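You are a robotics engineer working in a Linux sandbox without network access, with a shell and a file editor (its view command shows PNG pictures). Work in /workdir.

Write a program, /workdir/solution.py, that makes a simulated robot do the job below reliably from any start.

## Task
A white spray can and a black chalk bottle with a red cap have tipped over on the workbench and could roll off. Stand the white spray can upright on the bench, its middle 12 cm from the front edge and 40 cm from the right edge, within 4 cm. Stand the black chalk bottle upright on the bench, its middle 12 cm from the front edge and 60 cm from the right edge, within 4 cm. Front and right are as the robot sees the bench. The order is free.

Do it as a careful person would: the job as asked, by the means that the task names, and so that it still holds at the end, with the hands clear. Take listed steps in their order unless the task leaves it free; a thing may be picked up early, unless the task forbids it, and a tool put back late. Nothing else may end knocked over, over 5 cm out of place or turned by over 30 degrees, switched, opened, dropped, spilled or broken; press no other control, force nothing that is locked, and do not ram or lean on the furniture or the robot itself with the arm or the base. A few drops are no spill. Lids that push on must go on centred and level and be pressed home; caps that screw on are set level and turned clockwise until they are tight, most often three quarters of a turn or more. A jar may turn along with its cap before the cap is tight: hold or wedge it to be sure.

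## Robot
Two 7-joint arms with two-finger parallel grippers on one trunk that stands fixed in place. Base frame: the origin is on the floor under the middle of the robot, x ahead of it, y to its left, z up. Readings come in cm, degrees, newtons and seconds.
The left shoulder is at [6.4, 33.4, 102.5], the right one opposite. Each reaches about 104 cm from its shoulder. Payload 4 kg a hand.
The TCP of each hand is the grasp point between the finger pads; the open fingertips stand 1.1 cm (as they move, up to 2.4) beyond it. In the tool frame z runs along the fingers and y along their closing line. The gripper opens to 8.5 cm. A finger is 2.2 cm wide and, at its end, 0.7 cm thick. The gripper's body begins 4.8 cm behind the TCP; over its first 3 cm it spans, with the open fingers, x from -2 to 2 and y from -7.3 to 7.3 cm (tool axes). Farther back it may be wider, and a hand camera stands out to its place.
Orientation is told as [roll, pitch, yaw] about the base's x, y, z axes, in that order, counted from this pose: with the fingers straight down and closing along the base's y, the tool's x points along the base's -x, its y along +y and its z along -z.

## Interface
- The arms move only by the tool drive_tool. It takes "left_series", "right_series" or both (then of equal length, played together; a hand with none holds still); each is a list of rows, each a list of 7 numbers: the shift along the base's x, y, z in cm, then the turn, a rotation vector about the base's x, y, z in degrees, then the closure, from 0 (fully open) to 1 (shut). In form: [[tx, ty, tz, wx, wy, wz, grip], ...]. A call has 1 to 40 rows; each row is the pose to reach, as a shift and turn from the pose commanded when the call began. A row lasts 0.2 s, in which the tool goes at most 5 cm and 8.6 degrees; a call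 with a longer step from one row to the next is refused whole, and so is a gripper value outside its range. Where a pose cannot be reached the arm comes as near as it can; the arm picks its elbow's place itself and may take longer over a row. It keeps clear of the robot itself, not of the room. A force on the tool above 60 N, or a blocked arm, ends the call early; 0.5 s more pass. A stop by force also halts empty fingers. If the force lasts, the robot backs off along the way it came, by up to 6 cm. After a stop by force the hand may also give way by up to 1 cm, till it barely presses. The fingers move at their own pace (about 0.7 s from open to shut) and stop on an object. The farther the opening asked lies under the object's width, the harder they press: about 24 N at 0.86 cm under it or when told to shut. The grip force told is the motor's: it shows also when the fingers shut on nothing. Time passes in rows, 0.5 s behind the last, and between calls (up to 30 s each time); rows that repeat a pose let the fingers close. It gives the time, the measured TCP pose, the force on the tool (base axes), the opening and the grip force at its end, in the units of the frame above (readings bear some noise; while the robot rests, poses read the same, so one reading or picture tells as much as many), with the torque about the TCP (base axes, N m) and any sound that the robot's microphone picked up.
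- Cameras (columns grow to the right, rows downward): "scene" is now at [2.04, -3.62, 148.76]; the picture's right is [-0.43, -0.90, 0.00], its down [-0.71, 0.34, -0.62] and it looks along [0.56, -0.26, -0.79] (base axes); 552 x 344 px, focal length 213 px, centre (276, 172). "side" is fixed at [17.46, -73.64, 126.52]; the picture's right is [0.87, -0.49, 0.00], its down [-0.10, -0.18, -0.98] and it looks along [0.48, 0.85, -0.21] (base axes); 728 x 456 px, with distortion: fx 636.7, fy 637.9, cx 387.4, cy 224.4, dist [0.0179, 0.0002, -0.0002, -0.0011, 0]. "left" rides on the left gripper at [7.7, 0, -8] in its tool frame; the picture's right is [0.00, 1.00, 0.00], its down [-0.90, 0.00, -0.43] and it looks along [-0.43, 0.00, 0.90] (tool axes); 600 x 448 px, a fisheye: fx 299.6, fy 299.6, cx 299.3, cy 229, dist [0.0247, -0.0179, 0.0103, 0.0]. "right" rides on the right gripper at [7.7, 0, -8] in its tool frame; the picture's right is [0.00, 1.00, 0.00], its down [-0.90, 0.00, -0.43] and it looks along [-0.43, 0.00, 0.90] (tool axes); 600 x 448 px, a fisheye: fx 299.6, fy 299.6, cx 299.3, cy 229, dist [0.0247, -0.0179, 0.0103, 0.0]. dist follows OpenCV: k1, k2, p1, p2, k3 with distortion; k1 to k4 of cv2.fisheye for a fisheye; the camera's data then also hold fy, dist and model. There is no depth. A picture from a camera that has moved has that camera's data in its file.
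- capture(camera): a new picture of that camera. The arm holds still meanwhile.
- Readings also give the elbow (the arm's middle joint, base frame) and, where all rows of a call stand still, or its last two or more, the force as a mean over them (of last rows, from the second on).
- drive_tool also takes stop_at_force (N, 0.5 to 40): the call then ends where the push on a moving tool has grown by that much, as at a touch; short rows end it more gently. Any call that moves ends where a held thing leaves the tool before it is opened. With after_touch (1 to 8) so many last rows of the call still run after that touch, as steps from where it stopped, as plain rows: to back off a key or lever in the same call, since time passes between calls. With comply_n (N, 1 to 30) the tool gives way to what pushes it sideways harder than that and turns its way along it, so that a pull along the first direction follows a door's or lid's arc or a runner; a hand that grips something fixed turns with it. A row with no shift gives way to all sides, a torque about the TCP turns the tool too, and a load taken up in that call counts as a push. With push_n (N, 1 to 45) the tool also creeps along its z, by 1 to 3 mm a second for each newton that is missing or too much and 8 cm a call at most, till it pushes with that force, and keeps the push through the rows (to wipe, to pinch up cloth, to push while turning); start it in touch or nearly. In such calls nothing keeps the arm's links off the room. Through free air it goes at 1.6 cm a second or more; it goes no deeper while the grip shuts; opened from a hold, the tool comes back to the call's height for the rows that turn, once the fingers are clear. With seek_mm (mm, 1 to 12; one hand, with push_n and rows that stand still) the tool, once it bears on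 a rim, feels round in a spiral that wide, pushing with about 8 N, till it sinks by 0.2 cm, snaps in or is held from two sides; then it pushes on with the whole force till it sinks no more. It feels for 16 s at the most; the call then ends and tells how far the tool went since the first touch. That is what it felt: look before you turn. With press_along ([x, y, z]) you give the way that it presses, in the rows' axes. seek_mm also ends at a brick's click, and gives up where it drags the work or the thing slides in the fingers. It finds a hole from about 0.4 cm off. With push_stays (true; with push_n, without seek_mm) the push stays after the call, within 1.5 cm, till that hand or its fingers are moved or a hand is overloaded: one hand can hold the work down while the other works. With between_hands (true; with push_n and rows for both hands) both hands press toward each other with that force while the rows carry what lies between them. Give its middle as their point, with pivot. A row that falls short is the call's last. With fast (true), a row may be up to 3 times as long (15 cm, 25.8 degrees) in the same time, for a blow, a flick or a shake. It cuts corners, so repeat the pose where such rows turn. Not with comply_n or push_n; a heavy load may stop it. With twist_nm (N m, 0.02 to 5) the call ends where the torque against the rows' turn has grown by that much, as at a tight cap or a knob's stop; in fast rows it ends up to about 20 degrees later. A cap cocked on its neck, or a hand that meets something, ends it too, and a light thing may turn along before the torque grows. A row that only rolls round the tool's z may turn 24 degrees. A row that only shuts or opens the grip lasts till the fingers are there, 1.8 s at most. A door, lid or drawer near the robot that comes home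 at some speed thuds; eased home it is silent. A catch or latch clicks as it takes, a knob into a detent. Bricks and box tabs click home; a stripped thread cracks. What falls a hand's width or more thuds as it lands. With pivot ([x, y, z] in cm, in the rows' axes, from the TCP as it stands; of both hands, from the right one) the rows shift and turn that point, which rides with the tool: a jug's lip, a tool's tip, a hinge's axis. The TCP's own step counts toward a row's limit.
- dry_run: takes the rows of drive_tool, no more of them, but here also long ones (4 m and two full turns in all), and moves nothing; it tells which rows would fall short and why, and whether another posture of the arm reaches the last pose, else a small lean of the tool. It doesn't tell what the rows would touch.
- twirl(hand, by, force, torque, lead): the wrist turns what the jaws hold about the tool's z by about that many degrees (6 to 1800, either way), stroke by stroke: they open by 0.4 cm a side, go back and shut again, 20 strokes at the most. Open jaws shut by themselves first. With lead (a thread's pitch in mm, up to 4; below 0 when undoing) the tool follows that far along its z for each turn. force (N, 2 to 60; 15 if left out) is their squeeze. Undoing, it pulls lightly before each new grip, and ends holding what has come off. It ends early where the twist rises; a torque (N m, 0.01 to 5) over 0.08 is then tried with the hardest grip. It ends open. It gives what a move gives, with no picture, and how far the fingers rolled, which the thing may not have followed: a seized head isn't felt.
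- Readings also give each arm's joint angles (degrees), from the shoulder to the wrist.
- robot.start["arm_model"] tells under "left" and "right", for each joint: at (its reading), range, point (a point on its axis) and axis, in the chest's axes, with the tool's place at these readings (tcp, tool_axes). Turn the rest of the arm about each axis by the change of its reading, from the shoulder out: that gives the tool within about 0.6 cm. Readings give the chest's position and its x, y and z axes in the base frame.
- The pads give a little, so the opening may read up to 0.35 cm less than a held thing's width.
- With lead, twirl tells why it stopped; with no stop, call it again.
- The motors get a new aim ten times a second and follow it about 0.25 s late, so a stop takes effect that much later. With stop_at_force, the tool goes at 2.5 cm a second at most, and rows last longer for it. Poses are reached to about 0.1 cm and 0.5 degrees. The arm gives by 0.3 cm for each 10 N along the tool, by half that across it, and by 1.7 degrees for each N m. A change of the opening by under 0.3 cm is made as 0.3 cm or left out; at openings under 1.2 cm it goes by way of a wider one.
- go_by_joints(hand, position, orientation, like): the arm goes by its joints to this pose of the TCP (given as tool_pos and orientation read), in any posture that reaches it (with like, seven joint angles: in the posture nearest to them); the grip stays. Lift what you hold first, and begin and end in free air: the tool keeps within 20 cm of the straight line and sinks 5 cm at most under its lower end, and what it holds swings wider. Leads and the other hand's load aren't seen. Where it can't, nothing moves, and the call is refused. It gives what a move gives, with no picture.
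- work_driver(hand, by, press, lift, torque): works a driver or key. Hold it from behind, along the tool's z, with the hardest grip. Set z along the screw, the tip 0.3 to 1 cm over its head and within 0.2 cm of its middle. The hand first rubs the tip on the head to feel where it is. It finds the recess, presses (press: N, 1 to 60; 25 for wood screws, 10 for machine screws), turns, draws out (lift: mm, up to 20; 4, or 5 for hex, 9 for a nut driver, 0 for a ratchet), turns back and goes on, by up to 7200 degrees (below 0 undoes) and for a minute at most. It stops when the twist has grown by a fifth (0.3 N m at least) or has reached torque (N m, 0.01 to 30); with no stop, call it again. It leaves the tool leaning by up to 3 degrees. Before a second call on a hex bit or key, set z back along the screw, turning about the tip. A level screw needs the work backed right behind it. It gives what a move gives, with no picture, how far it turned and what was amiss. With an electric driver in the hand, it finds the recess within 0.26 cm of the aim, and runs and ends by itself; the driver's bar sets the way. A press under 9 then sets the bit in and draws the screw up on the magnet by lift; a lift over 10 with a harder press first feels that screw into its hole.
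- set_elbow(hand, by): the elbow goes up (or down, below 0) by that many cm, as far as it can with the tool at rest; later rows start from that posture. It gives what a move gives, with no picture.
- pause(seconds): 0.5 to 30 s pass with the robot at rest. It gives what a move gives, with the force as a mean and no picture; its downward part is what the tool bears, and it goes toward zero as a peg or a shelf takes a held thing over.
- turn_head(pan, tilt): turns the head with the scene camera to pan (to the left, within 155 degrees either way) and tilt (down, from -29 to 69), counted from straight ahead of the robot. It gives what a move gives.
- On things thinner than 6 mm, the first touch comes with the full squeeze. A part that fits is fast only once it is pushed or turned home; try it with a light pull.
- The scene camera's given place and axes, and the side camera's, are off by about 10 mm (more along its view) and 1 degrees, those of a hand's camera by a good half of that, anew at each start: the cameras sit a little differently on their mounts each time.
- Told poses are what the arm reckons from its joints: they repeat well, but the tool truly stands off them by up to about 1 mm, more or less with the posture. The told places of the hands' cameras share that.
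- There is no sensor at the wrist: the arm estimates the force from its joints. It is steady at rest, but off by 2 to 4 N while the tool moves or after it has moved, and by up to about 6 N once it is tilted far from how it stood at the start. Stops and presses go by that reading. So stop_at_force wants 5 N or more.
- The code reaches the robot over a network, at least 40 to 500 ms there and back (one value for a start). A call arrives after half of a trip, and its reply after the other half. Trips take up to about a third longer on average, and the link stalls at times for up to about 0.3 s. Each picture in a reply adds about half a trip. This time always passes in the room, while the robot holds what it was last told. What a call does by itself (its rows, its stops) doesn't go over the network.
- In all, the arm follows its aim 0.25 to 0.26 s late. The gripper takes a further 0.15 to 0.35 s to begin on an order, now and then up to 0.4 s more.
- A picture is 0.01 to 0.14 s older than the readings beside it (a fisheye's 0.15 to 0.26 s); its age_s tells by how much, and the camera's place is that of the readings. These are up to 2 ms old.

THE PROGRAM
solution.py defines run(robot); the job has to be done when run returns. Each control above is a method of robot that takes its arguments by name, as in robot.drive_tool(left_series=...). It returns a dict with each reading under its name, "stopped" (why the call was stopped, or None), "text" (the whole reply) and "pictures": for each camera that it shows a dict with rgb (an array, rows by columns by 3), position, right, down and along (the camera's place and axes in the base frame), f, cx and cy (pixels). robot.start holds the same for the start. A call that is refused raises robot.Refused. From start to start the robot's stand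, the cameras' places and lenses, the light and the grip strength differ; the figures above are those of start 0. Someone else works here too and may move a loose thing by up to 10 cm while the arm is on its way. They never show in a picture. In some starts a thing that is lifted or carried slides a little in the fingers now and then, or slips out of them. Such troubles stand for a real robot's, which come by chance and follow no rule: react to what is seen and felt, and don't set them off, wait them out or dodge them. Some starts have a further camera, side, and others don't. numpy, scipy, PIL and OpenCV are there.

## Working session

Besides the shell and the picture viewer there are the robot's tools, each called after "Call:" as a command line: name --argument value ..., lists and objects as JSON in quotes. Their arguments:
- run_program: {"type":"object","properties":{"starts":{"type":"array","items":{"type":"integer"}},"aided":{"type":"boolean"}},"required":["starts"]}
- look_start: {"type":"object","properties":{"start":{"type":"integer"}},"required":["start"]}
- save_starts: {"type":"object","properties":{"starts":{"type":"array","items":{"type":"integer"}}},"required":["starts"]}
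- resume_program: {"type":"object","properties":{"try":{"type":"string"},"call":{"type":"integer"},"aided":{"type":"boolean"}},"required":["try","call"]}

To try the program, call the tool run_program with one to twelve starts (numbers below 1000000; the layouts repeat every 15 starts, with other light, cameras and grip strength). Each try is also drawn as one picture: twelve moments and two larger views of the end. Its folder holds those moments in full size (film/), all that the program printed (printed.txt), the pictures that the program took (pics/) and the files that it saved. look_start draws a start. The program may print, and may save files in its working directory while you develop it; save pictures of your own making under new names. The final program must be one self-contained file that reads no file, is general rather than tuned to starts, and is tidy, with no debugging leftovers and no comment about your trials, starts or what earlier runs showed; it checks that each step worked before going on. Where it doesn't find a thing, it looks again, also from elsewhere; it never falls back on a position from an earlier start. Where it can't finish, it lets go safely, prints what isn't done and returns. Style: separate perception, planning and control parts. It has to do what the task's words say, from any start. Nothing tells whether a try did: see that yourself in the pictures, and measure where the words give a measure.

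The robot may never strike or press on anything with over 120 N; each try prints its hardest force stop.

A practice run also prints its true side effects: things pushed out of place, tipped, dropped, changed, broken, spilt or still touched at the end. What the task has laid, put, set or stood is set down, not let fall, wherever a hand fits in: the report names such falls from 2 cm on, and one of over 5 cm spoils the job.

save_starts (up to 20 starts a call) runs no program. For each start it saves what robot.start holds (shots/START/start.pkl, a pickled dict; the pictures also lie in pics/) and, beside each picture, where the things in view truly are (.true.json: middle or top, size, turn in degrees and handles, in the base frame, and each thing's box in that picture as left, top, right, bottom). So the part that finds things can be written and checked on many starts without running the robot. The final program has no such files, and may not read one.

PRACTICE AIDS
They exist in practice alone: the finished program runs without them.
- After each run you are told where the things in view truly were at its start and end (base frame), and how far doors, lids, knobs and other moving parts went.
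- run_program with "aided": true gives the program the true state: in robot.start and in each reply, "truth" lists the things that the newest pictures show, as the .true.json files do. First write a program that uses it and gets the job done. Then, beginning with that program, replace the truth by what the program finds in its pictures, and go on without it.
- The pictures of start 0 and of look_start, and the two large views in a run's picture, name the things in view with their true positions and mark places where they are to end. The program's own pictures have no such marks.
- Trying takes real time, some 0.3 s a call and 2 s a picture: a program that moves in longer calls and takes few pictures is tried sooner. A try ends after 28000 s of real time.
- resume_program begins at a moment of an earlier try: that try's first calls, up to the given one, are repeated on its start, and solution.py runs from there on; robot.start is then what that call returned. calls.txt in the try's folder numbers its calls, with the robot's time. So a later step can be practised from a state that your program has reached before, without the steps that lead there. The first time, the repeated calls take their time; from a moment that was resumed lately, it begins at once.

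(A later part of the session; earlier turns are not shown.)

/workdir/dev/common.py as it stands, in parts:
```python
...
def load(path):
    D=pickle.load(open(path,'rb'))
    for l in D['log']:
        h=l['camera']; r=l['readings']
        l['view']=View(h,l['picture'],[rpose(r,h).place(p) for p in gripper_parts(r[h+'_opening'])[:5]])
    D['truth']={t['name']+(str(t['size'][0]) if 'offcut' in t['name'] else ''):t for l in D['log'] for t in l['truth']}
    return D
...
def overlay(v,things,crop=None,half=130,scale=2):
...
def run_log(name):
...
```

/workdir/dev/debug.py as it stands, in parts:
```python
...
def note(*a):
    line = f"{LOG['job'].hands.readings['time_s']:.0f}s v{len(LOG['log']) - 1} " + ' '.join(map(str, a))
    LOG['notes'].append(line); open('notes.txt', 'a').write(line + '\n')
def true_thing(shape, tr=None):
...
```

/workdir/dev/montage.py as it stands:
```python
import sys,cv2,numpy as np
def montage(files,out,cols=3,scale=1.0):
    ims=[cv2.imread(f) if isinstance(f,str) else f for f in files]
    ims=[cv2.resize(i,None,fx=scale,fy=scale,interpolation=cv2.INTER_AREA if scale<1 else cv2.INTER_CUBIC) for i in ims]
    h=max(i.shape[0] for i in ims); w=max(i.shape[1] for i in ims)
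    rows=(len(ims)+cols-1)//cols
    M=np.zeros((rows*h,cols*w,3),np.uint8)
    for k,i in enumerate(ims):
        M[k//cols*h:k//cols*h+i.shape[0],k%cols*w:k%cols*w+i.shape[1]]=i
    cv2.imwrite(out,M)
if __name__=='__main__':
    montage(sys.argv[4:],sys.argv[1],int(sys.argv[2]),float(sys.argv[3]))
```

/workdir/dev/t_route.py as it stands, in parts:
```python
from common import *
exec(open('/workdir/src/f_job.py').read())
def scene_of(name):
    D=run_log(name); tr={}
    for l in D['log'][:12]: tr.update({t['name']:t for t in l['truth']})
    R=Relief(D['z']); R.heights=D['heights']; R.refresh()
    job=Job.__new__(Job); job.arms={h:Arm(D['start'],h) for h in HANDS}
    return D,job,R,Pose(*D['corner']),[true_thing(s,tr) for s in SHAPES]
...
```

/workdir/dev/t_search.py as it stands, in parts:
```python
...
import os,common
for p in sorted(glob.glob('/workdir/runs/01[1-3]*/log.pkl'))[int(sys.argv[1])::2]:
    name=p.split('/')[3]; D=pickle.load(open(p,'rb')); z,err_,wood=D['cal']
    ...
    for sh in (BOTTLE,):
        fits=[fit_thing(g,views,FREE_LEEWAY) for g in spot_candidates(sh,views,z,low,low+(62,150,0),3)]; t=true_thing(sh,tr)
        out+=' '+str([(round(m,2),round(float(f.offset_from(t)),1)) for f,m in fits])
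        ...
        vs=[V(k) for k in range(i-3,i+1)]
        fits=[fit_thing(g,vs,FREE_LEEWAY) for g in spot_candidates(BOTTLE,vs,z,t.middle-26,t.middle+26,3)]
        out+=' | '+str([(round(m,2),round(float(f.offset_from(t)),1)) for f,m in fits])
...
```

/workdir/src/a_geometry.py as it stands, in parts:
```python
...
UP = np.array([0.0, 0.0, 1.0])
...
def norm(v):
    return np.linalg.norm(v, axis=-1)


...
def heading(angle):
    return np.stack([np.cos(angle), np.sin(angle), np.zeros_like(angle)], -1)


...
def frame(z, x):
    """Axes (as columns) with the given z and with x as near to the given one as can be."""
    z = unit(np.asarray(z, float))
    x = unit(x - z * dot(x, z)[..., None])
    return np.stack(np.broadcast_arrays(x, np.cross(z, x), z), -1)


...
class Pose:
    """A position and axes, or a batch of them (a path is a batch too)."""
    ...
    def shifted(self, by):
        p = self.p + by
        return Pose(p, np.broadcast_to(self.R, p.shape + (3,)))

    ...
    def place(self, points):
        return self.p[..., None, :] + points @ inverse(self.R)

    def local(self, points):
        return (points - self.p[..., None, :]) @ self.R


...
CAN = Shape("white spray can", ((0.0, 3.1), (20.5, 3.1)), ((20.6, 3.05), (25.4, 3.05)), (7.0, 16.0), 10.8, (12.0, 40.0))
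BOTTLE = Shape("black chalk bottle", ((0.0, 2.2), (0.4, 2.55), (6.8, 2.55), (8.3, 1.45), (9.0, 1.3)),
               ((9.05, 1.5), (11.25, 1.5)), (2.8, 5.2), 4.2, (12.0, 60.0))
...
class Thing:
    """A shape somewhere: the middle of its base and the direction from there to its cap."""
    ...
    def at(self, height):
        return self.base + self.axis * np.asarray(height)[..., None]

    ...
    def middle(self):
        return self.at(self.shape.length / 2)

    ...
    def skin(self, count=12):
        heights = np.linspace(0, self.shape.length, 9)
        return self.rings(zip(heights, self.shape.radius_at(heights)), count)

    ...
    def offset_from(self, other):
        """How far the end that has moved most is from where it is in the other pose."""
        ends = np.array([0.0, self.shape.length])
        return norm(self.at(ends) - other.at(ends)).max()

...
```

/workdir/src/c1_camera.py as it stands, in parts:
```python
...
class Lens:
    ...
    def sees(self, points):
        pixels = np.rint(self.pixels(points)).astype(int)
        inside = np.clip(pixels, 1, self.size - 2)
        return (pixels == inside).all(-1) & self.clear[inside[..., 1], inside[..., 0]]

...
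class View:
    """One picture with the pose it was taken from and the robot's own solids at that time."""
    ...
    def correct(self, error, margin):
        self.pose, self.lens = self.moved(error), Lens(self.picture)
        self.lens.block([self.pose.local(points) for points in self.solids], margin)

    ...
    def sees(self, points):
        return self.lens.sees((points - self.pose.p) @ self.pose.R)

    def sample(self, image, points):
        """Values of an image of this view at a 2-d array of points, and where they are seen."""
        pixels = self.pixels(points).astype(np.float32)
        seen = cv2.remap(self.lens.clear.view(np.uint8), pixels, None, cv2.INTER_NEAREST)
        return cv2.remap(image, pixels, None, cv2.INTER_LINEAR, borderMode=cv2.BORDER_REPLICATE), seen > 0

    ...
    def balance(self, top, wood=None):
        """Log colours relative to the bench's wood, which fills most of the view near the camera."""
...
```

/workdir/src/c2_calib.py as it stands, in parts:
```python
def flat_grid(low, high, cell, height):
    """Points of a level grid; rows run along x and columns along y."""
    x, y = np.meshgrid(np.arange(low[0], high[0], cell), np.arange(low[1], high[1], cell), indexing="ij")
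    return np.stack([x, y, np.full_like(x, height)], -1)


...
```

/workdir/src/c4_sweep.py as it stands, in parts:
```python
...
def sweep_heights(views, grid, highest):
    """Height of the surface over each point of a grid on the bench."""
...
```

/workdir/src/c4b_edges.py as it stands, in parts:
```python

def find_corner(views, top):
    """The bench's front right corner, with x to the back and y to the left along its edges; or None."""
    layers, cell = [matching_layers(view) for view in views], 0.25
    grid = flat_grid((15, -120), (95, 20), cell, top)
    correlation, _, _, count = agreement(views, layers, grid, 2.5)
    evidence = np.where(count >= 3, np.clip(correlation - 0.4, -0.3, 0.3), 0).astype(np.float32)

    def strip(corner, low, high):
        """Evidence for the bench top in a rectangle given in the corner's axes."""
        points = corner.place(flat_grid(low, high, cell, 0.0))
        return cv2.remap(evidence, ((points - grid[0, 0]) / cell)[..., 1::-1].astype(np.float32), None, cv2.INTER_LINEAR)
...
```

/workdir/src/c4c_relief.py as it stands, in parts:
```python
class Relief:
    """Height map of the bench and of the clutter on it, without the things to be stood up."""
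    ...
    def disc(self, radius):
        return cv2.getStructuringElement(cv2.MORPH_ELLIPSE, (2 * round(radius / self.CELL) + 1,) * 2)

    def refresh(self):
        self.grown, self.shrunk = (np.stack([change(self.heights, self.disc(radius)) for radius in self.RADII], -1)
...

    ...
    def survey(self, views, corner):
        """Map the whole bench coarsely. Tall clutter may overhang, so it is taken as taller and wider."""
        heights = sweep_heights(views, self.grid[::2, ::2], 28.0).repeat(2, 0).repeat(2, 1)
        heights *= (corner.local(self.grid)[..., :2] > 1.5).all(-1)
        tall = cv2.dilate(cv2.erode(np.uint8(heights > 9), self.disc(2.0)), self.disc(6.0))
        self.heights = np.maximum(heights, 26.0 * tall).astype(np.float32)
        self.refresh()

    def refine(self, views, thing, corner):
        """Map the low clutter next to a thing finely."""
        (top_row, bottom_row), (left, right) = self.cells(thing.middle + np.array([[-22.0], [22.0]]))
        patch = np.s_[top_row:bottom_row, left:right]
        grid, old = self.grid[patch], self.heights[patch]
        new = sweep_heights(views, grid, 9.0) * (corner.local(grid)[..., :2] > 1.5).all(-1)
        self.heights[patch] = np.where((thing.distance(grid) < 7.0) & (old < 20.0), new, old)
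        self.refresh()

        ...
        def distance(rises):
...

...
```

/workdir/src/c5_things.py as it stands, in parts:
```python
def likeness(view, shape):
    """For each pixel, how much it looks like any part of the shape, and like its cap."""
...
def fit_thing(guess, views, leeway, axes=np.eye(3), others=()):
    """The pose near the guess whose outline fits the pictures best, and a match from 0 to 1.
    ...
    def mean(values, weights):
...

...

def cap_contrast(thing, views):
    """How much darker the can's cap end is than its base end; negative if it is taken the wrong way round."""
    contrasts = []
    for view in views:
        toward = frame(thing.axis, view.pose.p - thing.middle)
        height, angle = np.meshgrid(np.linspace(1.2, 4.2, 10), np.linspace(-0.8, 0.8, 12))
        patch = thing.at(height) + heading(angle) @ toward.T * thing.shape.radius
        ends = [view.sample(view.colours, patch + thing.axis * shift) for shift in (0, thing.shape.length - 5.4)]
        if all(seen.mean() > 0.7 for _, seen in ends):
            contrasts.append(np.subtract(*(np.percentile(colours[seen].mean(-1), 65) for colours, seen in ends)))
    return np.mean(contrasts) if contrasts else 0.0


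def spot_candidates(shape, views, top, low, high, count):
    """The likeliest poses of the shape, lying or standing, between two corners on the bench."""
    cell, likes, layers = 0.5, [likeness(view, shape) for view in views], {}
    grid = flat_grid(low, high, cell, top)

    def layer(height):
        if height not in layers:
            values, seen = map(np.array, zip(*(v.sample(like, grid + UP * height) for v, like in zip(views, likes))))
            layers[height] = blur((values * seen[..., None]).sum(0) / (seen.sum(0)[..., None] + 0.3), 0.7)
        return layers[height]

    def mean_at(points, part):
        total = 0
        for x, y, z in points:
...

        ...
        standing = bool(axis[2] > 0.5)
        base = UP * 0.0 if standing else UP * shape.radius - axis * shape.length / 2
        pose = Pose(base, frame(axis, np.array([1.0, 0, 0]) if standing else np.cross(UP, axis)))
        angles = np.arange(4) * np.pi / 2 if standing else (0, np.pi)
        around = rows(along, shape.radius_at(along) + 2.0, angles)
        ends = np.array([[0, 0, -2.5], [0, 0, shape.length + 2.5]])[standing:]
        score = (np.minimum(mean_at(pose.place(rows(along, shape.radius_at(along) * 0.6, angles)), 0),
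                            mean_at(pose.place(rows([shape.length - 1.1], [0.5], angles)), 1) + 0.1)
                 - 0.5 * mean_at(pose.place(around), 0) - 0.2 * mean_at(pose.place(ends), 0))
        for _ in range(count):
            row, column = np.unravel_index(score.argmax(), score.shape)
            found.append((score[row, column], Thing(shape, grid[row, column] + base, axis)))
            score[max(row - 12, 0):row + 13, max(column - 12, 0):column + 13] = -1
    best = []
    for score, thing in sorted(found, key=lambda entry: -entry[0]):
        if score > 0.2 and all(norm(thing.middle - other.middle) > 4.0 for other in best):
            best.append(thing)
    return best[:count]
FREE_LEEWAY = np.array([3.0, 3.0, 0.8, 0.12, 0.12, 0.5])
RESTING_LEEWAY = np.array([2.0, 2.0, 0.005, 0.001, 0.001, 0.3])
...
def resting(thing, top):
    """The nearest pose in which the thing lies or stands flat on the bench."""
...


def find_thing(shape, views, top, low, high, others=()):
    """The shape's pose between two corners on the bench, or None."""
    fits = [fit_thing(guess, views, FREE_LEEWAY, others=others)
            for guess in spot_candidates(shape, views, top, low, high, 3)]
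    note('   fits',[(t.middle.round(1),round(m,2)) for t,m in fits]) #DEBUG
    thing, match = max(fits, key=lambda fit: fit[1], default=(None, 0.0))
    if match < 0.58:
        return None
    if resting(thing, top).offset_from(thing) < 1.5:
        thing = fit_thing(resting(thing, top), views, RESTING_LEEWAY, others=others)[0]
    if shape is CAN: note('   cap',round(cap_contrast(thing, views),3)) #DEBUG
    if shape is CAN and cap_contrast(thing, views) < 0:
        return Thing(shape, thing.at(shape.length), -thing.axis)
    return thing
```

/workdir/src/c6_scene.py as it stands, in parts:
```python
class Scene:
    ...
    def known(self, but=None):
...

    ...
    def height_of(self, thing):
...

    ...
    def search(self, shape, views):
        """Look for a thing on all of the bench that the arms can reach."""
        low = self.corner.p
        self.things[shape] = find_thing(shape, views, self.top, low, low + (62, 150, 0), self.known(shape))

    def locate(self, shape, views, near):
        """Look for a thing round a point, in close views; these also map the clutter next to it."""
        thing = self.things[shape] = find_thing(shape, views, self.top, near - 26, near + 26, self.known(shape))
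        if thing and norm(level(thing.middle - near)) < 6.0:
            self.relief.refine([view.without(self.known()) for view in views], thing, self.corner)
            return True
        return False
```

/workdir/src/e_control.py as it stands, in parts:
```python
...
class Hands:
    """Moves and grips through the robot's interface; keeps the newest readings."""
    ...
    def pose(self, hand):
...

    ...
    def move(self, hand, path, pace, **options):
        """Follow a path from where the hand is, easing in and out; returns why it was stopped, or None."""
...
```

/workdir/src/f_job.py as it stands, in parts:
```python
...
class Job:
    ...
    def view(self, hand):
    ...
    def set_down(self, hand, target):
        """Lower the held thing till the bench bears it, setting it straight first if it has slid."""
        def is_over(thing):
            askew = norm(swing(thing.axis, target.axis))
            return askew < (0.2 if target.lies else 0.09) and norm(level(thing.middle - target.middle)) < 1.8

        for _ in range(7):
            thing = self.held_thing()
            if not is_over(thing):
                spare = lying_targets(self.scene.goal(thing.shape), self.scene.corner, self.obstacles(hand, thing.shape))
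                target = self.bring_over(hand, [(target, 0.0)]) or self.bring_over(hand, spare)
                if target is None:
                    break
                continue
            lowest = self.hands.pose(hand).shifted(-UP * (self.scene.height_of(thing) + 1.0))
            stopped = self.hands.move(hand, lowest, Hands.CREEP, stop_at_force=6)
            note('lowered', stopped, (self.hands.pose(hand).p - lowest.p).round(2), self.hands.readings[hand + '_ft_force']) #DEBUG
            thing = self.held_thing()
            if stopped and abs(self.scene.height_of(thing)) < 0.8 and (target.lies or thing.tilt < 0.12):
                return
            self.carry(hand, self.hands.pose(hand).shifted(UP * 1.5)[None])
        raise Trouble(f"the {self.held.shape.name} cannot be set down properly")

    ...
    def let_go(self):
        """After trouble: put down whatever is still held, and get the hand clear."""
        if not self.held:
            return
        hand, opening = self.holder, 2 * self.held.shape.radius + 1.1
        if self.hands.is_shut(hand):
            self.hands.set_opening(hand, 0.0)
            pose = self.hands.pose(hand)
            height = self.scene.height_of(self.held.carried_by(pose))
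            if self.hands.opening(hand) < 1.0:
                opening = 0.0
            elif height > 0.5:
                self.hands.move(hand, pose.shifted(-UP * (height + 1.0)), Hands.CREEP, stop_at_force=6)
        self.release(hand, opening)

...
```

```bash
cd /workdir; python - <<'E'
def sub(p,a,b):
    s=open(p).read(); assert s.count(a)==1,(p,a,s.count(a)); open(p,'w').write(s.replace(a,b))
sub('src/c4b_edges.py','''

def find_corner(''','''

def on_bench(corner, points):
    return (corner.local(points)[..., :2] > 1.5).all(-1)


def find_corner(''')
sub('src/c4c_relief.py','''        """Map the whole bench coarsely. Tall clutter may overhang, so it is taken as taller and wider."""
        heights = sweep_heights(views, self.grid[::2, ::2], 28.0).repeat(2, 0).repeat(2, 1)
        heights *= (corner.local(self.grid)[..., :2] > 1.5).all(-1)
        tall = cv2.dilate(cv2.erode(np.uint8(heights > 9), self.disc(2.0)), self.disc(6.0))
        self.heights = np.maximum(heights, 26.0 * tall).astype(np.float32)
''','''        """Map the whole bench coarsely.

        Tall clutter may overhang, so it is taken as taller and wider. The room beside the bench is not mapped;
        it is taken as full up to a little over the top.
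        """
        heights = sweep_heights(views, self.grid[::2, ::2], 28.0).repeat(2, 0).repeat(2, 1)
        heights *= on_bench(corner, self.grid)
        tall = cv2.dilate(cv2.erode(np.uint8(heights > 9), self.disc(2.0)), self.disc(6.0))
        back, left, _ = np.moveaxis(corner.local(self.grid), -1, 0)
        self.heights = np.max([heights, 26.0 * tall, 10.0 * (back > 0) * (left < 1.5)], 0).astype(np.float32)
''')
sub('src/c4c_relief.py','''        new = sweep_heights(views, grid, 9.0) * (corner.local(grid)[..., :2] > 1.5).all(-1)
        self.heights[patch] = np.where((thing.distance(grid) < 7.0) & (old < 20.0), new, old)
''','''        near = (thing.distance(grid) < 7.0) & on_bench(corner, grid) & (old < 20.0)
        self.heights[patch] = np.where(near, sweep_heights(views, grid, 9.0), old)
''')
p='src/c5_things.py'
sub(p,'''def spot_candidates(shape, views, top, low, high, count):
    """The likeliest poses of the shape, lying or standing, between two corners on the bench."""
    cell, likes, layers = 0.5, [likeness(view, shape) for view in views], {}
    grid = flat_grid(low, high, cell, top)
''','''def spot_candidates(shape, views, corner, low, high, count):
    """The likeliest poses of the shape, lying or standing on the bench, between two points."""
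    cell, likes, layers = 0.5, [likeness(view, shape) for view in views], {}
    grid = flat_grid(low, high, cell, corner.p[2])
''')
sub(p,'''0.2 * mean_at(pose.place(ends), 0))
''','''0.2 * mean_at(pose.place(ends), 0)) * on_bench(corner, grid)
''')
sub(p,'''def find_thing(shape, views, top, low, high, others=()):
    """The shape's pose between two corners on the bench, or None."""
''','''def find_thing(shape, views, corner, low, high, others=()):
    """The shape's pose on the bench between two points, or None."""
''')
sub(p,"spot_candidates(shape, views, top, low, high, 3)]","spot_candidates(shape, views, corner, low, high, 3)]")
sub(p,'''    if resting(thing, top).offset_from(thing) < 1.5:
        thing = fit_thing(resting(thing, top), views, RESTING_LEEWAY, others=others)[0]
''','''    flat = resting(thing, corner.p[2])
    if flat.offset_from(thing) < 1.5:
        thing = fit_thing(flat, views, RESTING_LEEWAY, others=others)[0]
''')
sub(p,"if match < 0.58:","if match < 0.55:")
p='src/c6_scene.py'
sub(p,'''        low = self.corner.p
        self.things[shape] = find_thing(shape, views, self.top, low, low + (62, 150, 0), self.known(shape))
''','''        low = self.corner.p - (10, 0, 0)
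        self.things[shape] = find_thing(shape, views, self.corner, low, low + (72, 150, 0), self.known(shape))
''')
sub(p,"find_thing(shape, views, self.top, near - 26","find_thing(shape, views, self.corner, near - 26")
p='src/f_job.py'
sub(p,"(self.scene.height_of(thing) + 1.0))\n            stopped = self.hands.move(hand, lowest, Hands.CREEP, stop_at_force=6)","(self.scene.height_of(thing) + 2.0))\n            stopped = self.hands.move(hand, lowest, Hands.CREEP, stop_at_force=6)")
sub(p,"if stopped and abs(self.scene.height_of(thing)) < 0.8 and","if -1.3 < self.scene.height_of(thing) < 0.8 and")
sub(p,"pose.shifted(-UP * (height + 1.0))","pose.shifted(-UP * (height + 2.0))")
sub('dev/t_route.py',"R=Relief(D['z']); R.heights=D['heights']; R.refresh()","R=Relief(D['z']); L=Pose(*D['corner']).local(R.grid); R.heights=np.maximum(D['heights'],10*(L[...,0]>0)*(L[...,1]<1.5)).astype('float32'); R.refresh()")
s=open('dev/t_search.py').read().replace("views,z,low","views,Pose(*D['corner']),low").replace("vs,z,t.middle","vs,Pose(*D['corner']),t.middle"); open('dev/t_search.py','w').write(s)
E
cd dev; (python t_search.py 0 > o0.txt & python t_moves.py 011_start10 011_start3 013_start4 > o1.txt; wait); cut -c1-220 o0.txt; grep -v "^      " o1.txt | cut -c1-200
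```

```text
011_start10 [(0.75, 0.3), (0.37, 37.2), (0.19, 24.7)] | [(0.81, 0.2), (0.26, 31.2), (0.69, 7.3)] | [(0.9, 0.2), (0.69, 31.4), (-0.02, 15.0)] | [(0.91, 0.3), (0.16, 12.2), (0.09, 14.0)]
011_start8 [(0.66, 0.4), (0.37, 36.9), (0.19, 25.6)] | [(0.75, 0.3), (0.3, 24.4), (0.72, 0.3)] | [(0.9, 0.3), (0.73, 36.4), (0.08, 16.3)] | [(0.9, 0.2), (0.92, 0.2), (0.16, 12.4)]
012_start12 [(0.71, 0.5), (0.4, 37.3), (0.21, 24.9)] | [(0.79, 0.4), (0.29, 28.7), (0.73, 0.9)] | [(0.91, 0.4), (0.62, 11.7), (0.91, 0.4)] | [(0.9, 0.1), (0.11, 10.4), (0.17, 12.1)]
012_start14 [(0.72, 0.5), (0.38, 37.0), (0.2, 25.5)] | [(0.79, 0.4), (0.29, 24.7), (0.75, 0.5)] | [(0.9, 0.4), (0.59, 12.1), (0.89, 0.4)] | [(0.88, 0.2), (0.09, 10.8), (0.17, 12.6)]
013_start0 [(0.75, 0.7), (0.43, 36.7), (0.21, 24.7)] | [(0.84, 0.6), (0.25, 25.7), (0.82, 0.6)] | [(0.84, 0.5), (0.59, 38.1), (0.65, 11.8)] | [(0.9, 0.2), (0.51, 37.6), (0.12, 12.8)]
013_start2 [(0.72, 0.3), (0.39, 37.2), (0.23, 17.8)] | [(0.8, 0.3), (0.29, 24.7), (0.68, 2.4)] | [(0.78, 0.2), (0.78, 0.2), (0.77, 2.6)] | [(0.9, 0.2), (0.13, 12.9), (0.12, 13.4)]
013_start5 [(0.71, 0.2), (0.45, 36.7), (0.19, 25.4)] | [] | [(0.8, 0.1), (0.27, 27.5), (0.72, 1.3)] | [(0.85, 0.3), (0.54, 12.4), (0.66, 12.9)] | [(0.8, 0.2), (0.76, 1.2), (0.79, 0.2)]
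011_start10
white spray can 2 5.2 s
   right c4.1 t15 phi21 cam1 s9.2 b0.7 o8.4 endz[ 0.2   0.94 -0.26] tgt[ 59. -25. 101.][0. 0. 1.] risk [50.] rows 24.0 legs [2, 9, 16]
   right c4.2 t8 phi21 cam1 s9.2 b0.7 o8.4 endz[ 0.45  0.88 -0.13] tgt[ 59. -25. 101.][0. 0. 1.] risk [59.] rows 26.0 legs [2, 11, 14]
black chalk bottle 2 66.1 s
   left c11.2 t-7 phi-21 cam1 s3.4 b1.1 o7.3 endz[ 0.21  0.03 -0.98] tgt[59. -7. 91.][0.5 0.9 0. ] risk [52.] rows 22.0 legs [2, 12, 13]
   left c11.2 t-7 phi-21 cam1 s2.8 b1.1 o7.3 endz[ 0.21  0.03 -0.98] tgt[59. -7. 91.][0.5 0.9 0. ] risk [59.] rows 22.0 legs [2, 12, 13]
black chalk bottle 2 8.4 s
   left c0.8 t45 phi0 cam-1 s4.6 b0.3 o7.3 endz[ 0.5   0.5  -0.71] tgt[59. -5. 94.][0. 0. 1.] risk [4.] rows 14.0 legs [27]
   left c0.8 t45 phi0 cam-1 s4.6 b0.3 o7.3 endz[ 0.61  0.35 -0.71] tgt[59. -5. 94.][0. 0. 1.] risk [4.] rows 15.0 legs [27]
011_start3
white spray can 2 7.3 s
   right c2.1 t15 phi7 cam1 s9.3 b-0.1 o8.4 endz[ 0.22  0.94 -0.26] tgt[ 54. -30. 101.][0. 0. 1.] risk [39.] rows 24.0 legs [2, 9, 16]
   right c2.1 t22 phi7 cam1 s9.3 b0.3 o8.4 endz[ 0.21  0.9  -0.38] tgt[ 54. -30. 101.][0. 0. 1.] risk [38.] rows 24.0 legs [2, 9, 16]
black chalk bottle 2 71.4 s
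   left c6.2 t-15 phi-21 cam1 s3.4 b1.1 o7.3 endz[-0.14 -0.28 -0.95] tgt[ 54. -10.  90.][-0.9 -0.5  0. ] risk [40.] rows 21.0 legs [2, 11, 14]
   left c6.2 t-15 phi-21 cam-1 s3.4 b1.1 o7.3 endz[-0.14 -0.28 -0.95] tgt[ 54. -10.  90.][-0.9 -0.5  0. ] risk [40.] rows 21.0 legs [2, 11, 14]
black chalk bottle 2 14.7 s
   left c0.8 t45 phi0 cam-1 s4.6 b0.3 o7.3 endz[ 0.19 -0.68 -0.71] tgt[ 54. -10.  94.][0. 0. 1.] risk [5.] rows 19.0 legs [27]
   left c0.8 t45 phi0 cam-1 s4.6 b0.3 o7.3 endz[ 0.36 -0.61 -0.71] tgt[ 54. -10.  94.][0. 0. 1.] risk [6.] rows 20.0 legs [27]
013_start4
white spray can 2 4.9 s
   right c6.2 t15 phi21 cam1 s9.2 b1.1 o8.4 endz[-0.05  0.96 -0.26] tgt[ 59. -20. 101.][0. 0. 1.] risk [63.] rows 24.0 legs [2, 10, 15]
   right c6.3 t15 phi21 cam1 s9.2 b1.1 o8.4 endz[ 0.44  0.86 -0.26] tgt[ 59. -20. 101.][0. 0. 1.] risk [67.] rows 26.0 legs [2, 11, 14]
black chalk bottle 2 76.9 s
   left c10.3 t-15 phi-14 cam1 s2.8 b1.1 o6.2 endz[-0.14 -0.27 -0.95] tgt[59. -0. 91.][-0.9 -0.5  0. ] risk [39.] rows 20.0 legs [2, 11, 14]
   left c10.3 t-15 phi-14 cam-1 s2.8 b1.1 o6.2 endz[-0.14 -0.27 -0.95] tgt[59. -0. 91.][-0.9 -0.5  0. ] risk [39.] rows 20.0 legs [2, 11, 14]
black chalk bottle 2 15.4 s
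   left c0.8 t45 phi-0 cam-1 s4.6 b0.3 o7.3 endz[ 0.18 -0.68 -0.71] tgt[59. -0. 94.][0. 0. 1.] risk [5.] rows 18.0 legs [27]
   left c0.8 t45 phi-0 cam-1 s4.6 b0.3 o7.3 endz[ 0.35 -0.61 -0.71] tgt[59. -0. 94.][0. 0. 1.] risk [6.] rows 20.0 legs [27]
```

```bash
cd /workdir/dev; cat > t_false.py <<'E'
from common import *
ims=[]
for name in ('011_start10','011_start8','013_start0'):
    D=run_log(name); p=f'/workdir/runs/{name}/notes.txt'
    notes=[l for l in open(p) if ('inspected bottle' in l or 'not there' in l)]
    i=int(notes[1].split()[1][1:]); tr={t['name']:t for k in range(i-3,i+1) for t in D['log'][k]['truth']}; t=true_thing(BOTTLE,tr)
    vs=[D['V'][k] for k in range(i-3,i+1)]
    fits=[fit_thing(g,vs,FREE_LEEWAY) for g in spot_candidates(BOTTLE,vs,Pose(*D['corner']),t.middle-26,t.middle+26,3)]
    f,m=[x for x in fits if x[0].offset_from(t)>20][0]; print(name,f.middle.round(),f.axis.round(2),m,[v.sees(f.skin()).mean().round(2) for v in vs])
    ims+=[overlay(v,[f],f.middle,80) for v in vs]
cv2.imwrite('m1.png',np.vstack([np.hstack(ims[i:i+4]) for i in range(0,12,4)]))
E
python t_false.py
```

```text
011_start10 [ 82. -22.  90.] [-0.52  0.85  0.04] 0.6941153153184516 [np.float64(0.33), np.float64(0.0), np.float64(0.0), np.float64(0.05)]
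011_start8 [ 86. -24.  83.] [-0.39  0.92  0.06] 0.7250264912910762 [np.float64(0.0), np.float64(0.0), np.float64(0.0), np.float64(1.0)]
013_start0 [ 78. -29.  90.] [-0.44  0.88 -0.2 ] 0.5932611655173338 [np.float64(0.68), np.float64(0.0), np.float64(0.19), np.float64(0.0)]
```

View /workdir/dev/m1.png

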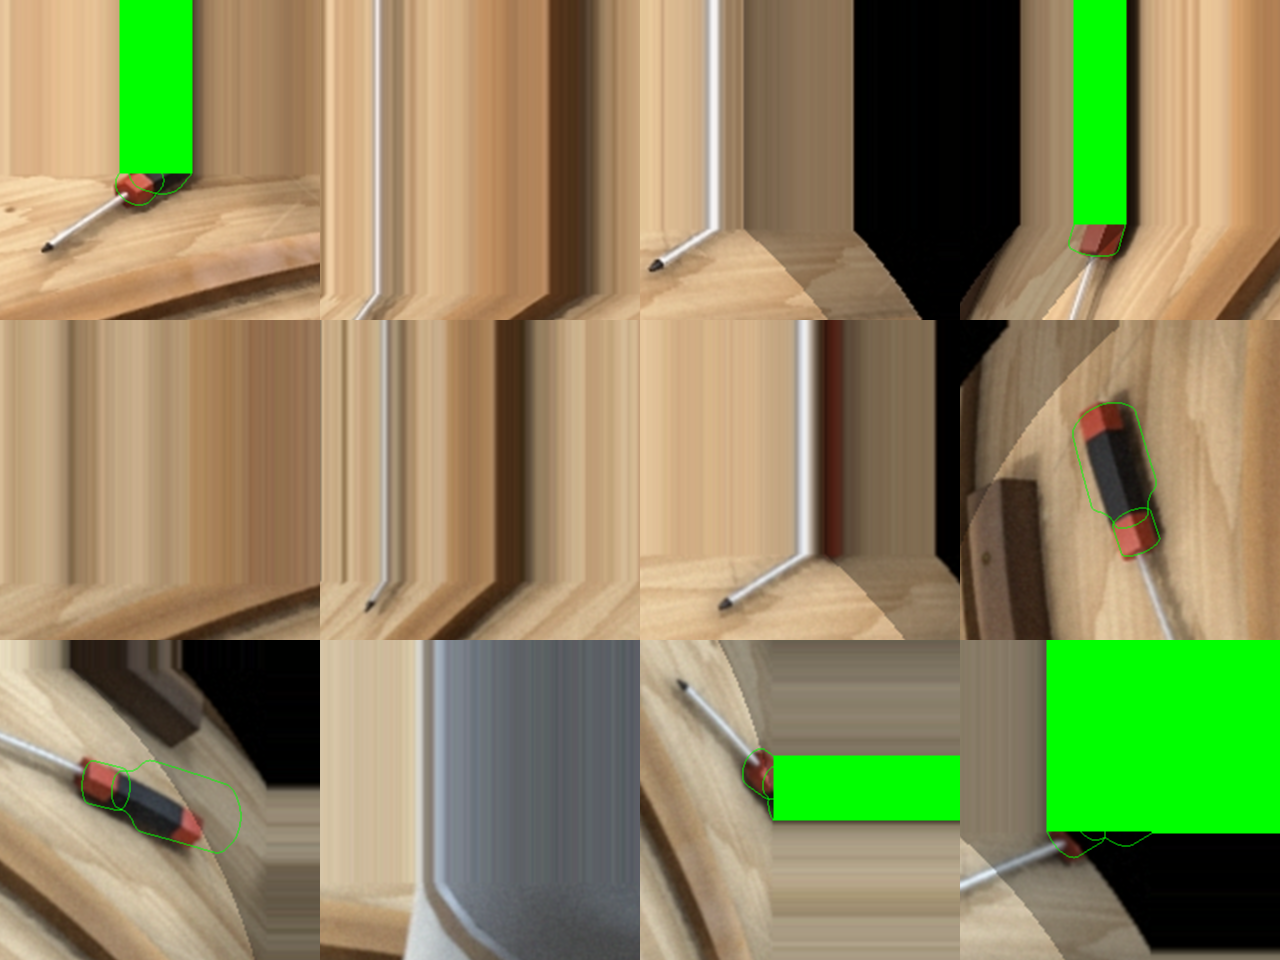

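```bash
cd /workdir; python - <<'E'
def sub(p,a,b):
    s=open(p).read(); assert s.count(a)==1,(p,a,s.count(a)); open(p,'w').write(s.replace(a,b))
p='src/c5_things.py'
sub(p,'''    """The shape's pose on the bench between two points, or None."""
''','''    """The shape's pose on the bench between two points, or None."""
    def is_credible(skin):
        return sum(view.sees(skin).mean() for view in views) > 1.5 and skin[:, 2].min() > corner.p[2] - 1.5

''')
sub(p,"    thing, match = max(fits, key=lambda fit: fit[1], default=(None, 0.0))\n    if match < 0.55:",
"    thing, match = max((fit for fit in fits if is_credible(fit[0].skin())), key=lambda fit: fit[1], default=(None, 0.0))\n    if match < 0.58:")
E
cd dev; cat > t_false2.py <<'E'
from common import *
import common
# how well does the screwdriver match the bottle, in groups of views that see it from close by?
for name in ('011_start10','011_start8','013_start0','013_start1','013_start2','012_start12','012_start9'):
    D=run_log(name); corner=Pose(*D['corner']); c=corner.p+(79-42,-33+70+0,1.4)
    idx=[i for i,l in enumerate(D['log']) if norm(np.array(l['picture']['position'])-c)<42]
    vs=[D['V'][i] for i in idx]; vs=[v for v in vs if v.sees(c+np.array([[5,-5,0],[-5,5,0],[0,0,0]])).all()][:5]
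    if len(vs)<2: print(name,len(vs)); continue
    fits=[fit_thing(g,vs,FREE_LEEWAY) for g in spot_candidates(BOTTLE,vs,corner,c-12,c+12,3)]
    print(name,len(vs),[(f.middle.round(),round(m,2),round(f.skin()[:,2].min()-corner.p[2],1)) for f,m in fits])
E
python t_false2.py
```

```text
011_start10 3 [(array([ 81., -23.,  86.]), 0.54, np.float64(-6.2)), (array([ 81., -22.,  85.]), 0.47, np.float64(-8.6)), (array([ 86., -24.,  87.]), 0.02, np.float64(-4.3))]
011_start8 3 [(array([ 81., -23.,  86.]), 0.55, np.float64(-6.0)), (array([ 81., -21.,  87.]), 0.37, np.float64(-7.0)), (array([ 83., -27.,  84.]), 0.56, np.float64(-10.2))]
013_start0 3 [(array([ 77., -26.,  89.]), 0.64, np.float64(-1.8)), (array([ 77., -26.,  88.]), 0.62, np.float64(-4.8))]
013_start1 5 [(array([ 82., -18.,  88.]), 0.53, np.float64(-4.1)), (array([ 86., -22.,  86.]), 0.32, np.float64(-7.7)), (array([ 84., -18.,  86.]), -0.02, np.float64(-7.4))]
013_start2 5 [(array([ 81., -22.,  87.]), 0.52, np.float64(-3.9))]
012_start12 3 [(array([ 81., -23.,  86.]), 0.55, np.float64(-6.4)), (array([ 81., -22.,  86.]), 0.52, np.float64(-7.6)), (array([ 84., -27.,  84.]), 0.52, np.float64(-9.7))]
012_start9 4 [(array([ 82., -19.,  86.]), 0.49, np.float64(-5.4)), (array([ 82., -20.,  84.]), 0.47, np.float64(-9.6))]
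```

```bash
cd /workdir; python - <<'E'
def sub(p,a,b):
    s=open(p).read(); assert s.count(a)==1,(p,a,s.count(a)); open(p,'w').write(s.replace(a,b))
p='src/c5_things.py'
s=open(p).read(); i=s.index('def find_thing'); 
s=s[:i]+'''def find_thing(shape, views, corner, low, high, others=()):
    """The shape's pose on the bench between two points, or None."""
    def credit(thing, match):
        """A match counts only if more than one view shows the thing, and less if it sinks into the bench."""
        seen = sum(view.sees(thing.skin()).mean() for view in views)
        return (seen > 1.5) * (match - 0.1 * max(corner.p[2] - 0.5 - thing.skin()[:, 2].min(), 0))

    fits = [fit_thing(guess, views, FREE_LEEWAY, others=others)
            for guess in spot_candidates(shape, views, corner, low, high, 3)]
    note('   fits',[(t.middle.round(1),round(m,2),round(credit(t,m),2)) for t,m in fits]) #DEBUG
    credits = [credit(*fit) for fit in fits]
    if max(credits, default=0.0) < 0.58:
        return None
    thing = fits[np.argmax(credits)][0]
    flat = resting(thing, corner.p[2])
    if flat.offset_from(thing) < 1.5:
        thing = fit_thing(flat, views, RESTING_LEEWAY, others=others)[0]
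    if shape is CAN: note('   cap',round(cap_contrast(thing, views),3)) #DEBUG
    if shape is CAN and cap_contrast(thing, views) < 0:
        return Thing(shape, thing.at(shape.length), -thing.axis)
    return thing

'''
open(p,'w').write(s)
E
grep -h "fits" runs/01[1-3]*/notes.txt | python -c "
import sys,re
a=[]
for l in sys.stdin:
    m=re.findall(r'\]\), (-?[0-9.]+)\)',l)
    if m: a.append(max(map(float,m)))
import numpy as np; print(np.sort(a)[:20], len(a))"; grep -h "  cap" runs/01[1-3]*/notes.txt | awk '{print $4}' | sort -n | tr '\n' ' '
```

```text
[0.54 0.54 0.54 0.55 0.55 0.57 0.57 0.57 0.58 0.74 0.74 0.75 0.75 0.75
 0.75 0.76 0.76 0.77 0.77 0.77] 133
-0.293 -0.261 -0.256 -0.242 -0.24 -0.219 -0.215 -0.207 -0.162 -0.153 -0.112 -0.111 0.001 0.001 0.002 0.101 0.101 0.108 0.121 0.122 0.128 0.174 0.187 0.188 0.193 0.207 0.215 0.218 0.221 0.231 0.232 0.232 0.236 0.236 0.237 0.239 0.24 0.24 0.241 0.247 0.247 0.248 0.248 0.25 0.251 0.251 0.252 0.252 0.252 0.252 0.253 0.254 0.259 0.26 0.262 0.263 0.274 0.278 0.279 0.287 0.294 0.297 0.299 0.304 0.305 0.325 
```

```bash
cd /workdir; for f in runs/01[1-3]*/notes.txt; do grep -A1 -E "  cap -?0\.(0|1[0-3])" $f | grep -v "^--" | sed -E 's/ +/ /g' | cut -c1-120 | paste - - | sed "s#^#$(dirname $f | cut -c6-) #"; done
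```

```text
011_start9 48s v9 cap 0.122	48s v9 fits [(array([85.3, 18.2, 90.6]), 0.81), (array([ 81.5, -17. , 89.5]), 0.29), (array([102.2, 17.7, 88.3]), 0.11)]
011_start9 92s v14 cap 0.001	92s v14 inspected can [76.8 5.1 91.1] [-0.63 0.78 -0. ] err [ 0.06 0.13 -0.02] 0.2deg
011_start9 143s v21 cap 0.002	143s v21 inspected can [76.2 4.9 91.1] [-0.6 0.8 -0. ] err [ 0.12 0.03 -0.02] 0.0deg
011_start9 428s v56 cap 0.101	428s v56 inspected can [ 58.1 -20.5 100.7] [-0. -0. 1.] err [ 0.09 0.03 -0.02] 0.0deg
012_start13 54s v9 cap 0.108	54s v9 fits [(array([85.2, 13.2, 90.8]), 0.81), (array([ 81.8, -22. , 89. ]), 0.32), (array([101.9, 12.7, 89.1]), 0.13)]
012_start9 48s v9 cap 0.121	48s v9 fits [(array([85.2, 18.1, 90.5]), 0.8), (array([ 81.3, -16.9, 89.4]), 0.29), (array([101.6, 18.2, 88.5]), 0.12)]
012_start9 89s v14 cap 0.001	89s v14 inspected can [76.8 5.2 91. ] [-0.63 0.78 -0. ] err [ 0.1 0.2 -0.11] 0.1deg
013_start1 45s v9 cap 0.101	45s v9 fits [(array([85.2, 18.2, 91.1]), 0.79), (array([ 81.3, -17. , 90.3]), 0.23), (array([103.4, 18.6, 87.1]), 0.16)]
013_start1 89s v14 cap 0.128	89s v14 inspected can [76.7 5. 91.4] [-0.62 0.78 -0. ] err [-0.02 0.02 0.29] 0.4deg
013_start1 148s v22 cap -0.111	148s v22 not there 4 can [57.6 -9.2 91.4] [-0.1 0.99 -0. ] err [ 0.04 -0.07 0.29] 0.4deg
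013_start1 167s v27 cap -0.112	167s v27 inspected can [57.6 -9.3 91.4] [-0.1 0.99 -0. ] err [ 0.03 -0.19 0.29] 0.4deg
```

```bash
cd /workdir/dev; python - <<'E'
from common import *
ims=[]
for name,idx in (('012_start9',range(10,15)),('013_start1',range(10,15))):
    D=run_log(name); tr={t['name']:t for k in idx for t in D['log'][k]['truth']}; t=true_thing(CAN,tr)
    vs=[D['V'][k] for k in idx]; print([round(float(cap_contrast(t,[v])),3) for v in vs],[v.wood.round(2) for v in vs][0])
    ims+=[cv2.resize(overlay(v,[],t.middle,170,1),(300,300)) for v in vs]
cv2.imwrite('m1.png',np.vstack([np.hstack(ims[i:i+5]) for i in range(0,10,5)]))
E
```

```text
[0.001, 0.004, 0.0, 0.001, 0.001] [5.56 5.43 5.2 ]
[0.195, 0.13, 0.131, 0.117, 0.111] [5.43 5.21 4.72]
```

View /workdir/dev/m1.png

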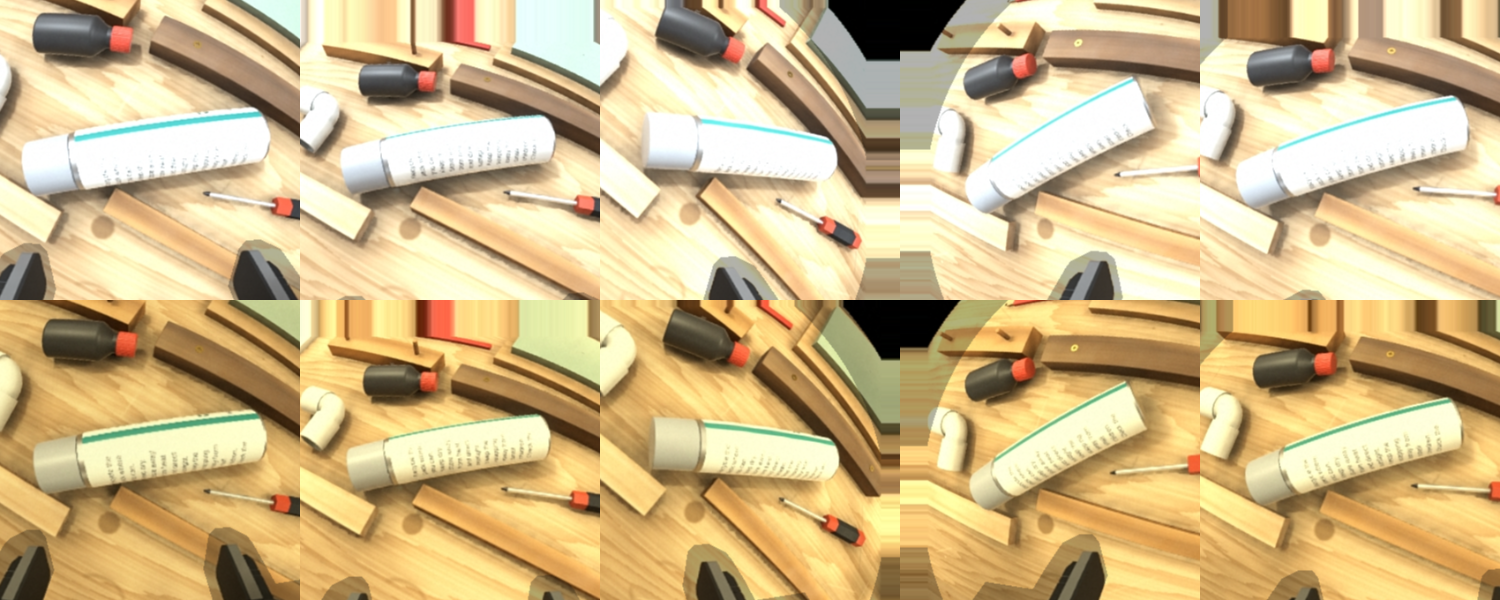

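```bash
cd /workdir; python - <<'E'
p='src/c5_things.py'
s=open(p).read(); i=s.index('def cap_contrast'); j=s.index('def spot_candidates')
s=s[:i]+'''def cap_contrast(thing, views):
    """How much darker the can is at its cap and the seam under it than at its base; negative if it is the other way."""
    inward, angle = np.meshgrid(np.arange(1.2, 6.2, 0.1), np.linspace(-1.1, 1.1, 20))
    contrasts = []
    for view in views:
        around = heading(angle) @ frame(thing.axis, view.pose.p - thing.middle).T * thing.shape.radius
        ends = [view.sample(view.colours, thing.at(height) + around) for height in (inward, thing.shape.length - inward)]
        rows = np.all([seen for _, seen in ends], (0, 2))
        if rows.sum() > 8:
            base, cap = (np.percentile(colours[rows].mean(-1), (30, 70), axis=0) for colours, _ in ends)
            contrasts.append(np.median(base[0]) - np.median(cap[0]) + base[1].min() - cap[1].min())
    return np.mean(contrasts) if contrasts else 0.0


'''+s[j:]
open(p,'w').write(s)
E
cd dev; cat > t_cap.py <<'E'
from common import *
def parts(thing, views):
    inward, angle = np.meshgrid(np.arange(1.2, 6.2, 0.1), np.linspace(-1.1, 1.1, 20))
    out = []
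    for view in views:
        around = heading(angle) @ frame(thing.axis, view.pose.p - thing.middle).T * thing.shape.radius
        ends = [view.sample(view.colours, thing.at(height) + around) for height in (inward, thing.shape.length - inward)]
        rows = np.all([seen for _, seen in ends], (0, 2))
        if rows.sum() > 8:
            b,c=(colours[rows].mean(-1) for colours,_ in ends)
            out.append([np.mean(np.percentile(b[:,:30],70,axis=1)-np.percentile(c[:,:30],70,axis=1)), np.percentile(b,70,axis=0).min()-np.percentile(c,70,axis=0).min(),np.percentile(b,50,axis=0).min()-np.percentile(c,50,axis=0).min()])
    return np.r_[np.mean(out,0),len(out)] if out else np.zeros(4)
for p in sorted(glob.glob('/workdir/runs/01[1-3]*/log.pkl'))[int(sys.argv[1])::2]:
    name=p.split('/')[3]; D=run_log(name+'/../'+name) if 0 else None
    D=pickle.load(open(p,'rb')); z,err_,wood=D['cal']
    def V(i):
        l=D['log'][i]; h=l['camera']; v=View(h,l['picture'],l['solids']); v.correct(err_[h],0.3); v.balance(z,wood[h]); return v
    groups=[range(10)]+[range(i-3,i+1) for i in [int(l.split()[1][1:]) for l in open(p.replace('log.pkl','notes.txt')) if 'inspected can' in l]]
    out=name
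    for g in groups[:4]:
        tr={t['name']:t for k in g for t in D['log'][k]['truth']}; t=true_thing(CAN,tr); vs=[V(k) for k in g]
        out+=f" | {'L' if t.lies else 'S'} {cap_contrast(t,vs):.2f} {parts(t,vs).round(2)}"
    print(out,flush=True)
E
(python t_cap.py 0 > o0.txt & python t_cap.py 1 > o1.txt; wait); cat o0.txt o1.txt | sed -E 's/ +/ /g'
```

```text
011_start10 | L 0.51 [0.22 0.27 0.38 6. ] | L 0.47 [0.18 0.27 0.33 4. ] | S 0.49 [0.21 0.22 0.29 4. ] | S 0.50 [0.21 0.22 0.29 4. ]
011_start8 | L 0.50 [0.25 0.26 0.39 5. ] | L 0.55 [0.24 0.3 0.37 4. ] | S 0.52 [0.25 0.24 0.29 4. ] | S 0.56 [0.25 0.25 0.31 4. ]
012_start12 | L 0.58 [0.26 0.32 0.41 6. ] | L 0.60 [0.22 0.37 0.37 4. ] | S 0.63 [0.28 0.27 0.34 4. ] | S 0.60 [0.26 0.26 0.33 4. ]
012_start14 | L 0.51 [0.22 0.31 0.37 6. ] | L 0.69 [0.25 0.44 0.41 4. ] | S 0.55 [0.25 0.24 0.27 4. ] | S 0.53 [0.25 0.22 0.3 4. ]
013_start0 | L 0.54 [0.24 0.32 0.36 6. ] | L 0.67 [0.25 0.42 0.41 4. ] | L 0.67 [0.29 0.4 0.27 4. ] | S 0.47 [0.23 0.18 0.25 4. ]
013_start2 | L 0.65 [0.29 0.4 0.42 6. ] | L 0.70 [0.26 0.49 0.42 4. ] | L 0.71 [0.29 0.41 0.36 4. ] | S 0.56 [0.2 0.27 0.26 4. ]
013_start5 | L 0.58 [0.27 0.37 0.41 6. ] | L 0.68 [0.25 0.43 0.43 4. ] | L 0.88 [0.33 0.5 0.61 4. ] | S 0.48 [0.22 0.24 0.28 4. ]
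011_start3 | L 0.48 [0.19 0.29 0.36 6. ] | L 0.57 [0.2 0.37 0.37 4. ] | S 0.55 [0.23 0.27 0.31 4. ] | S 0.56 [0.25 0.27 0.29 4. ]
011_start9 | L 0.43 [0.18 0.22 0.35 7. ] | L 0.26 [0.11 0.09 0.29 4. ] | L 0.34 [0.13 0.13 0.32 4. ] | S 0.51 [0.21 0.21 0.27 4. ]
012_start13 | L 0.42 [0.17 0.22 0.33 7. ] | L 0.52 [0.2 0.3 0.34 4. ] | S 0.49 [0.22 0.2 0.26 4. ] | S 0.51 [0.24 0.21 0.3 4. ]
012_start9 | L 0.42 [0.18 0.22 0.32 7. ] | L 0.26 [0.11 0.1 0.26 4. ] | S 0.52 [0.22 0.22 0.31 4. ] | S 0.52 [0.2 0.23 0.27 4. ]
013_start1 | L 0.43 [0.16 0.22 0.32 7. ] | L 0.56 [0.18 0.32 0.39 4. ] | L 0.55 [0.19 0.32 0.35 4. ] | S 0.42 [0.19 0.17 0.2 4. ]
013_start4 | L 0.58 [0.29 0.3 0.42 6. ] | L 0.59 [0.27 0.32 0.4 4. ] | L 0.67 [0.27 0.37 0.43 4. ] | S 0.42 [0.2 0.15 0.18 4. ]
013_start6 | L 0.61 [0.27 0.34 0.43 6. ] | L 0.78 [0.31 0.47 0.49 4. ] | L 0.68 [0.25 0.46 0.38 4. ] | S 0.54 [0.25 0.25 0.26 4. ]
```

```bash
cd /workdir; python - <<'E'
import glob,pickle,numpy as np
rows=[]
for f in glob.glob('shots/*/start.pkl'):
    s=pickle.load(open(f,'rb'))
    for h in ('left','right'):
        im=s['pictures'][h]['rgb'][20:110,200:400].reshape(-1,3)
        rows.append((*np.median(im,0),f.split('/')[1],h))
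rows.sort(key=lambda r:-r[2]); 
for r in rows[:8]+rows[-5:]: print(*r)
print(len(rows))
rows.sort(key=lambda r:r[2]/r[0]); print(rows[:3],rows[-3:])
E
```

```text
171.0 134.0 109.0 17 right
149.0 119.0 104.0 1003 right
121.0 118.0 99.0 9 right
137.0 111.0 98.0 13 right
131.5 107.0 95.0 13 left
144.0 108.5 91.0 1004 right
125.0 101.0 88.0 19 right
141.0 113.0 88.0 15 right
98.0 71.0 53.0 2 left
91.0 70.0 53.0 14 left
79.0 61.0 53.0 22 left
60.0 57.0 51.0 6 right
82.0 63.0 48.0 6 left
80
[(np.float64(114.0), np.float64(75.0), np.float64(55.0), '1001', 'left'), (np.float64(110.0), np.float64(91.0), np.float64(56.0), '1', 'right'), (np.float64(133.0), np.float64(98.0), np.float64(69.0), '3', 'right')] [(np.float64(63.0), np.float64(61.0), np.float64(55.0), '2', 'right'), (np.float64(82.0), np.float64(83.0), np.float64(73.0), '11', 'right'), (np.float64(59.0), np.float64(57.0), np.float64(57.0), '21', 'right')]
```

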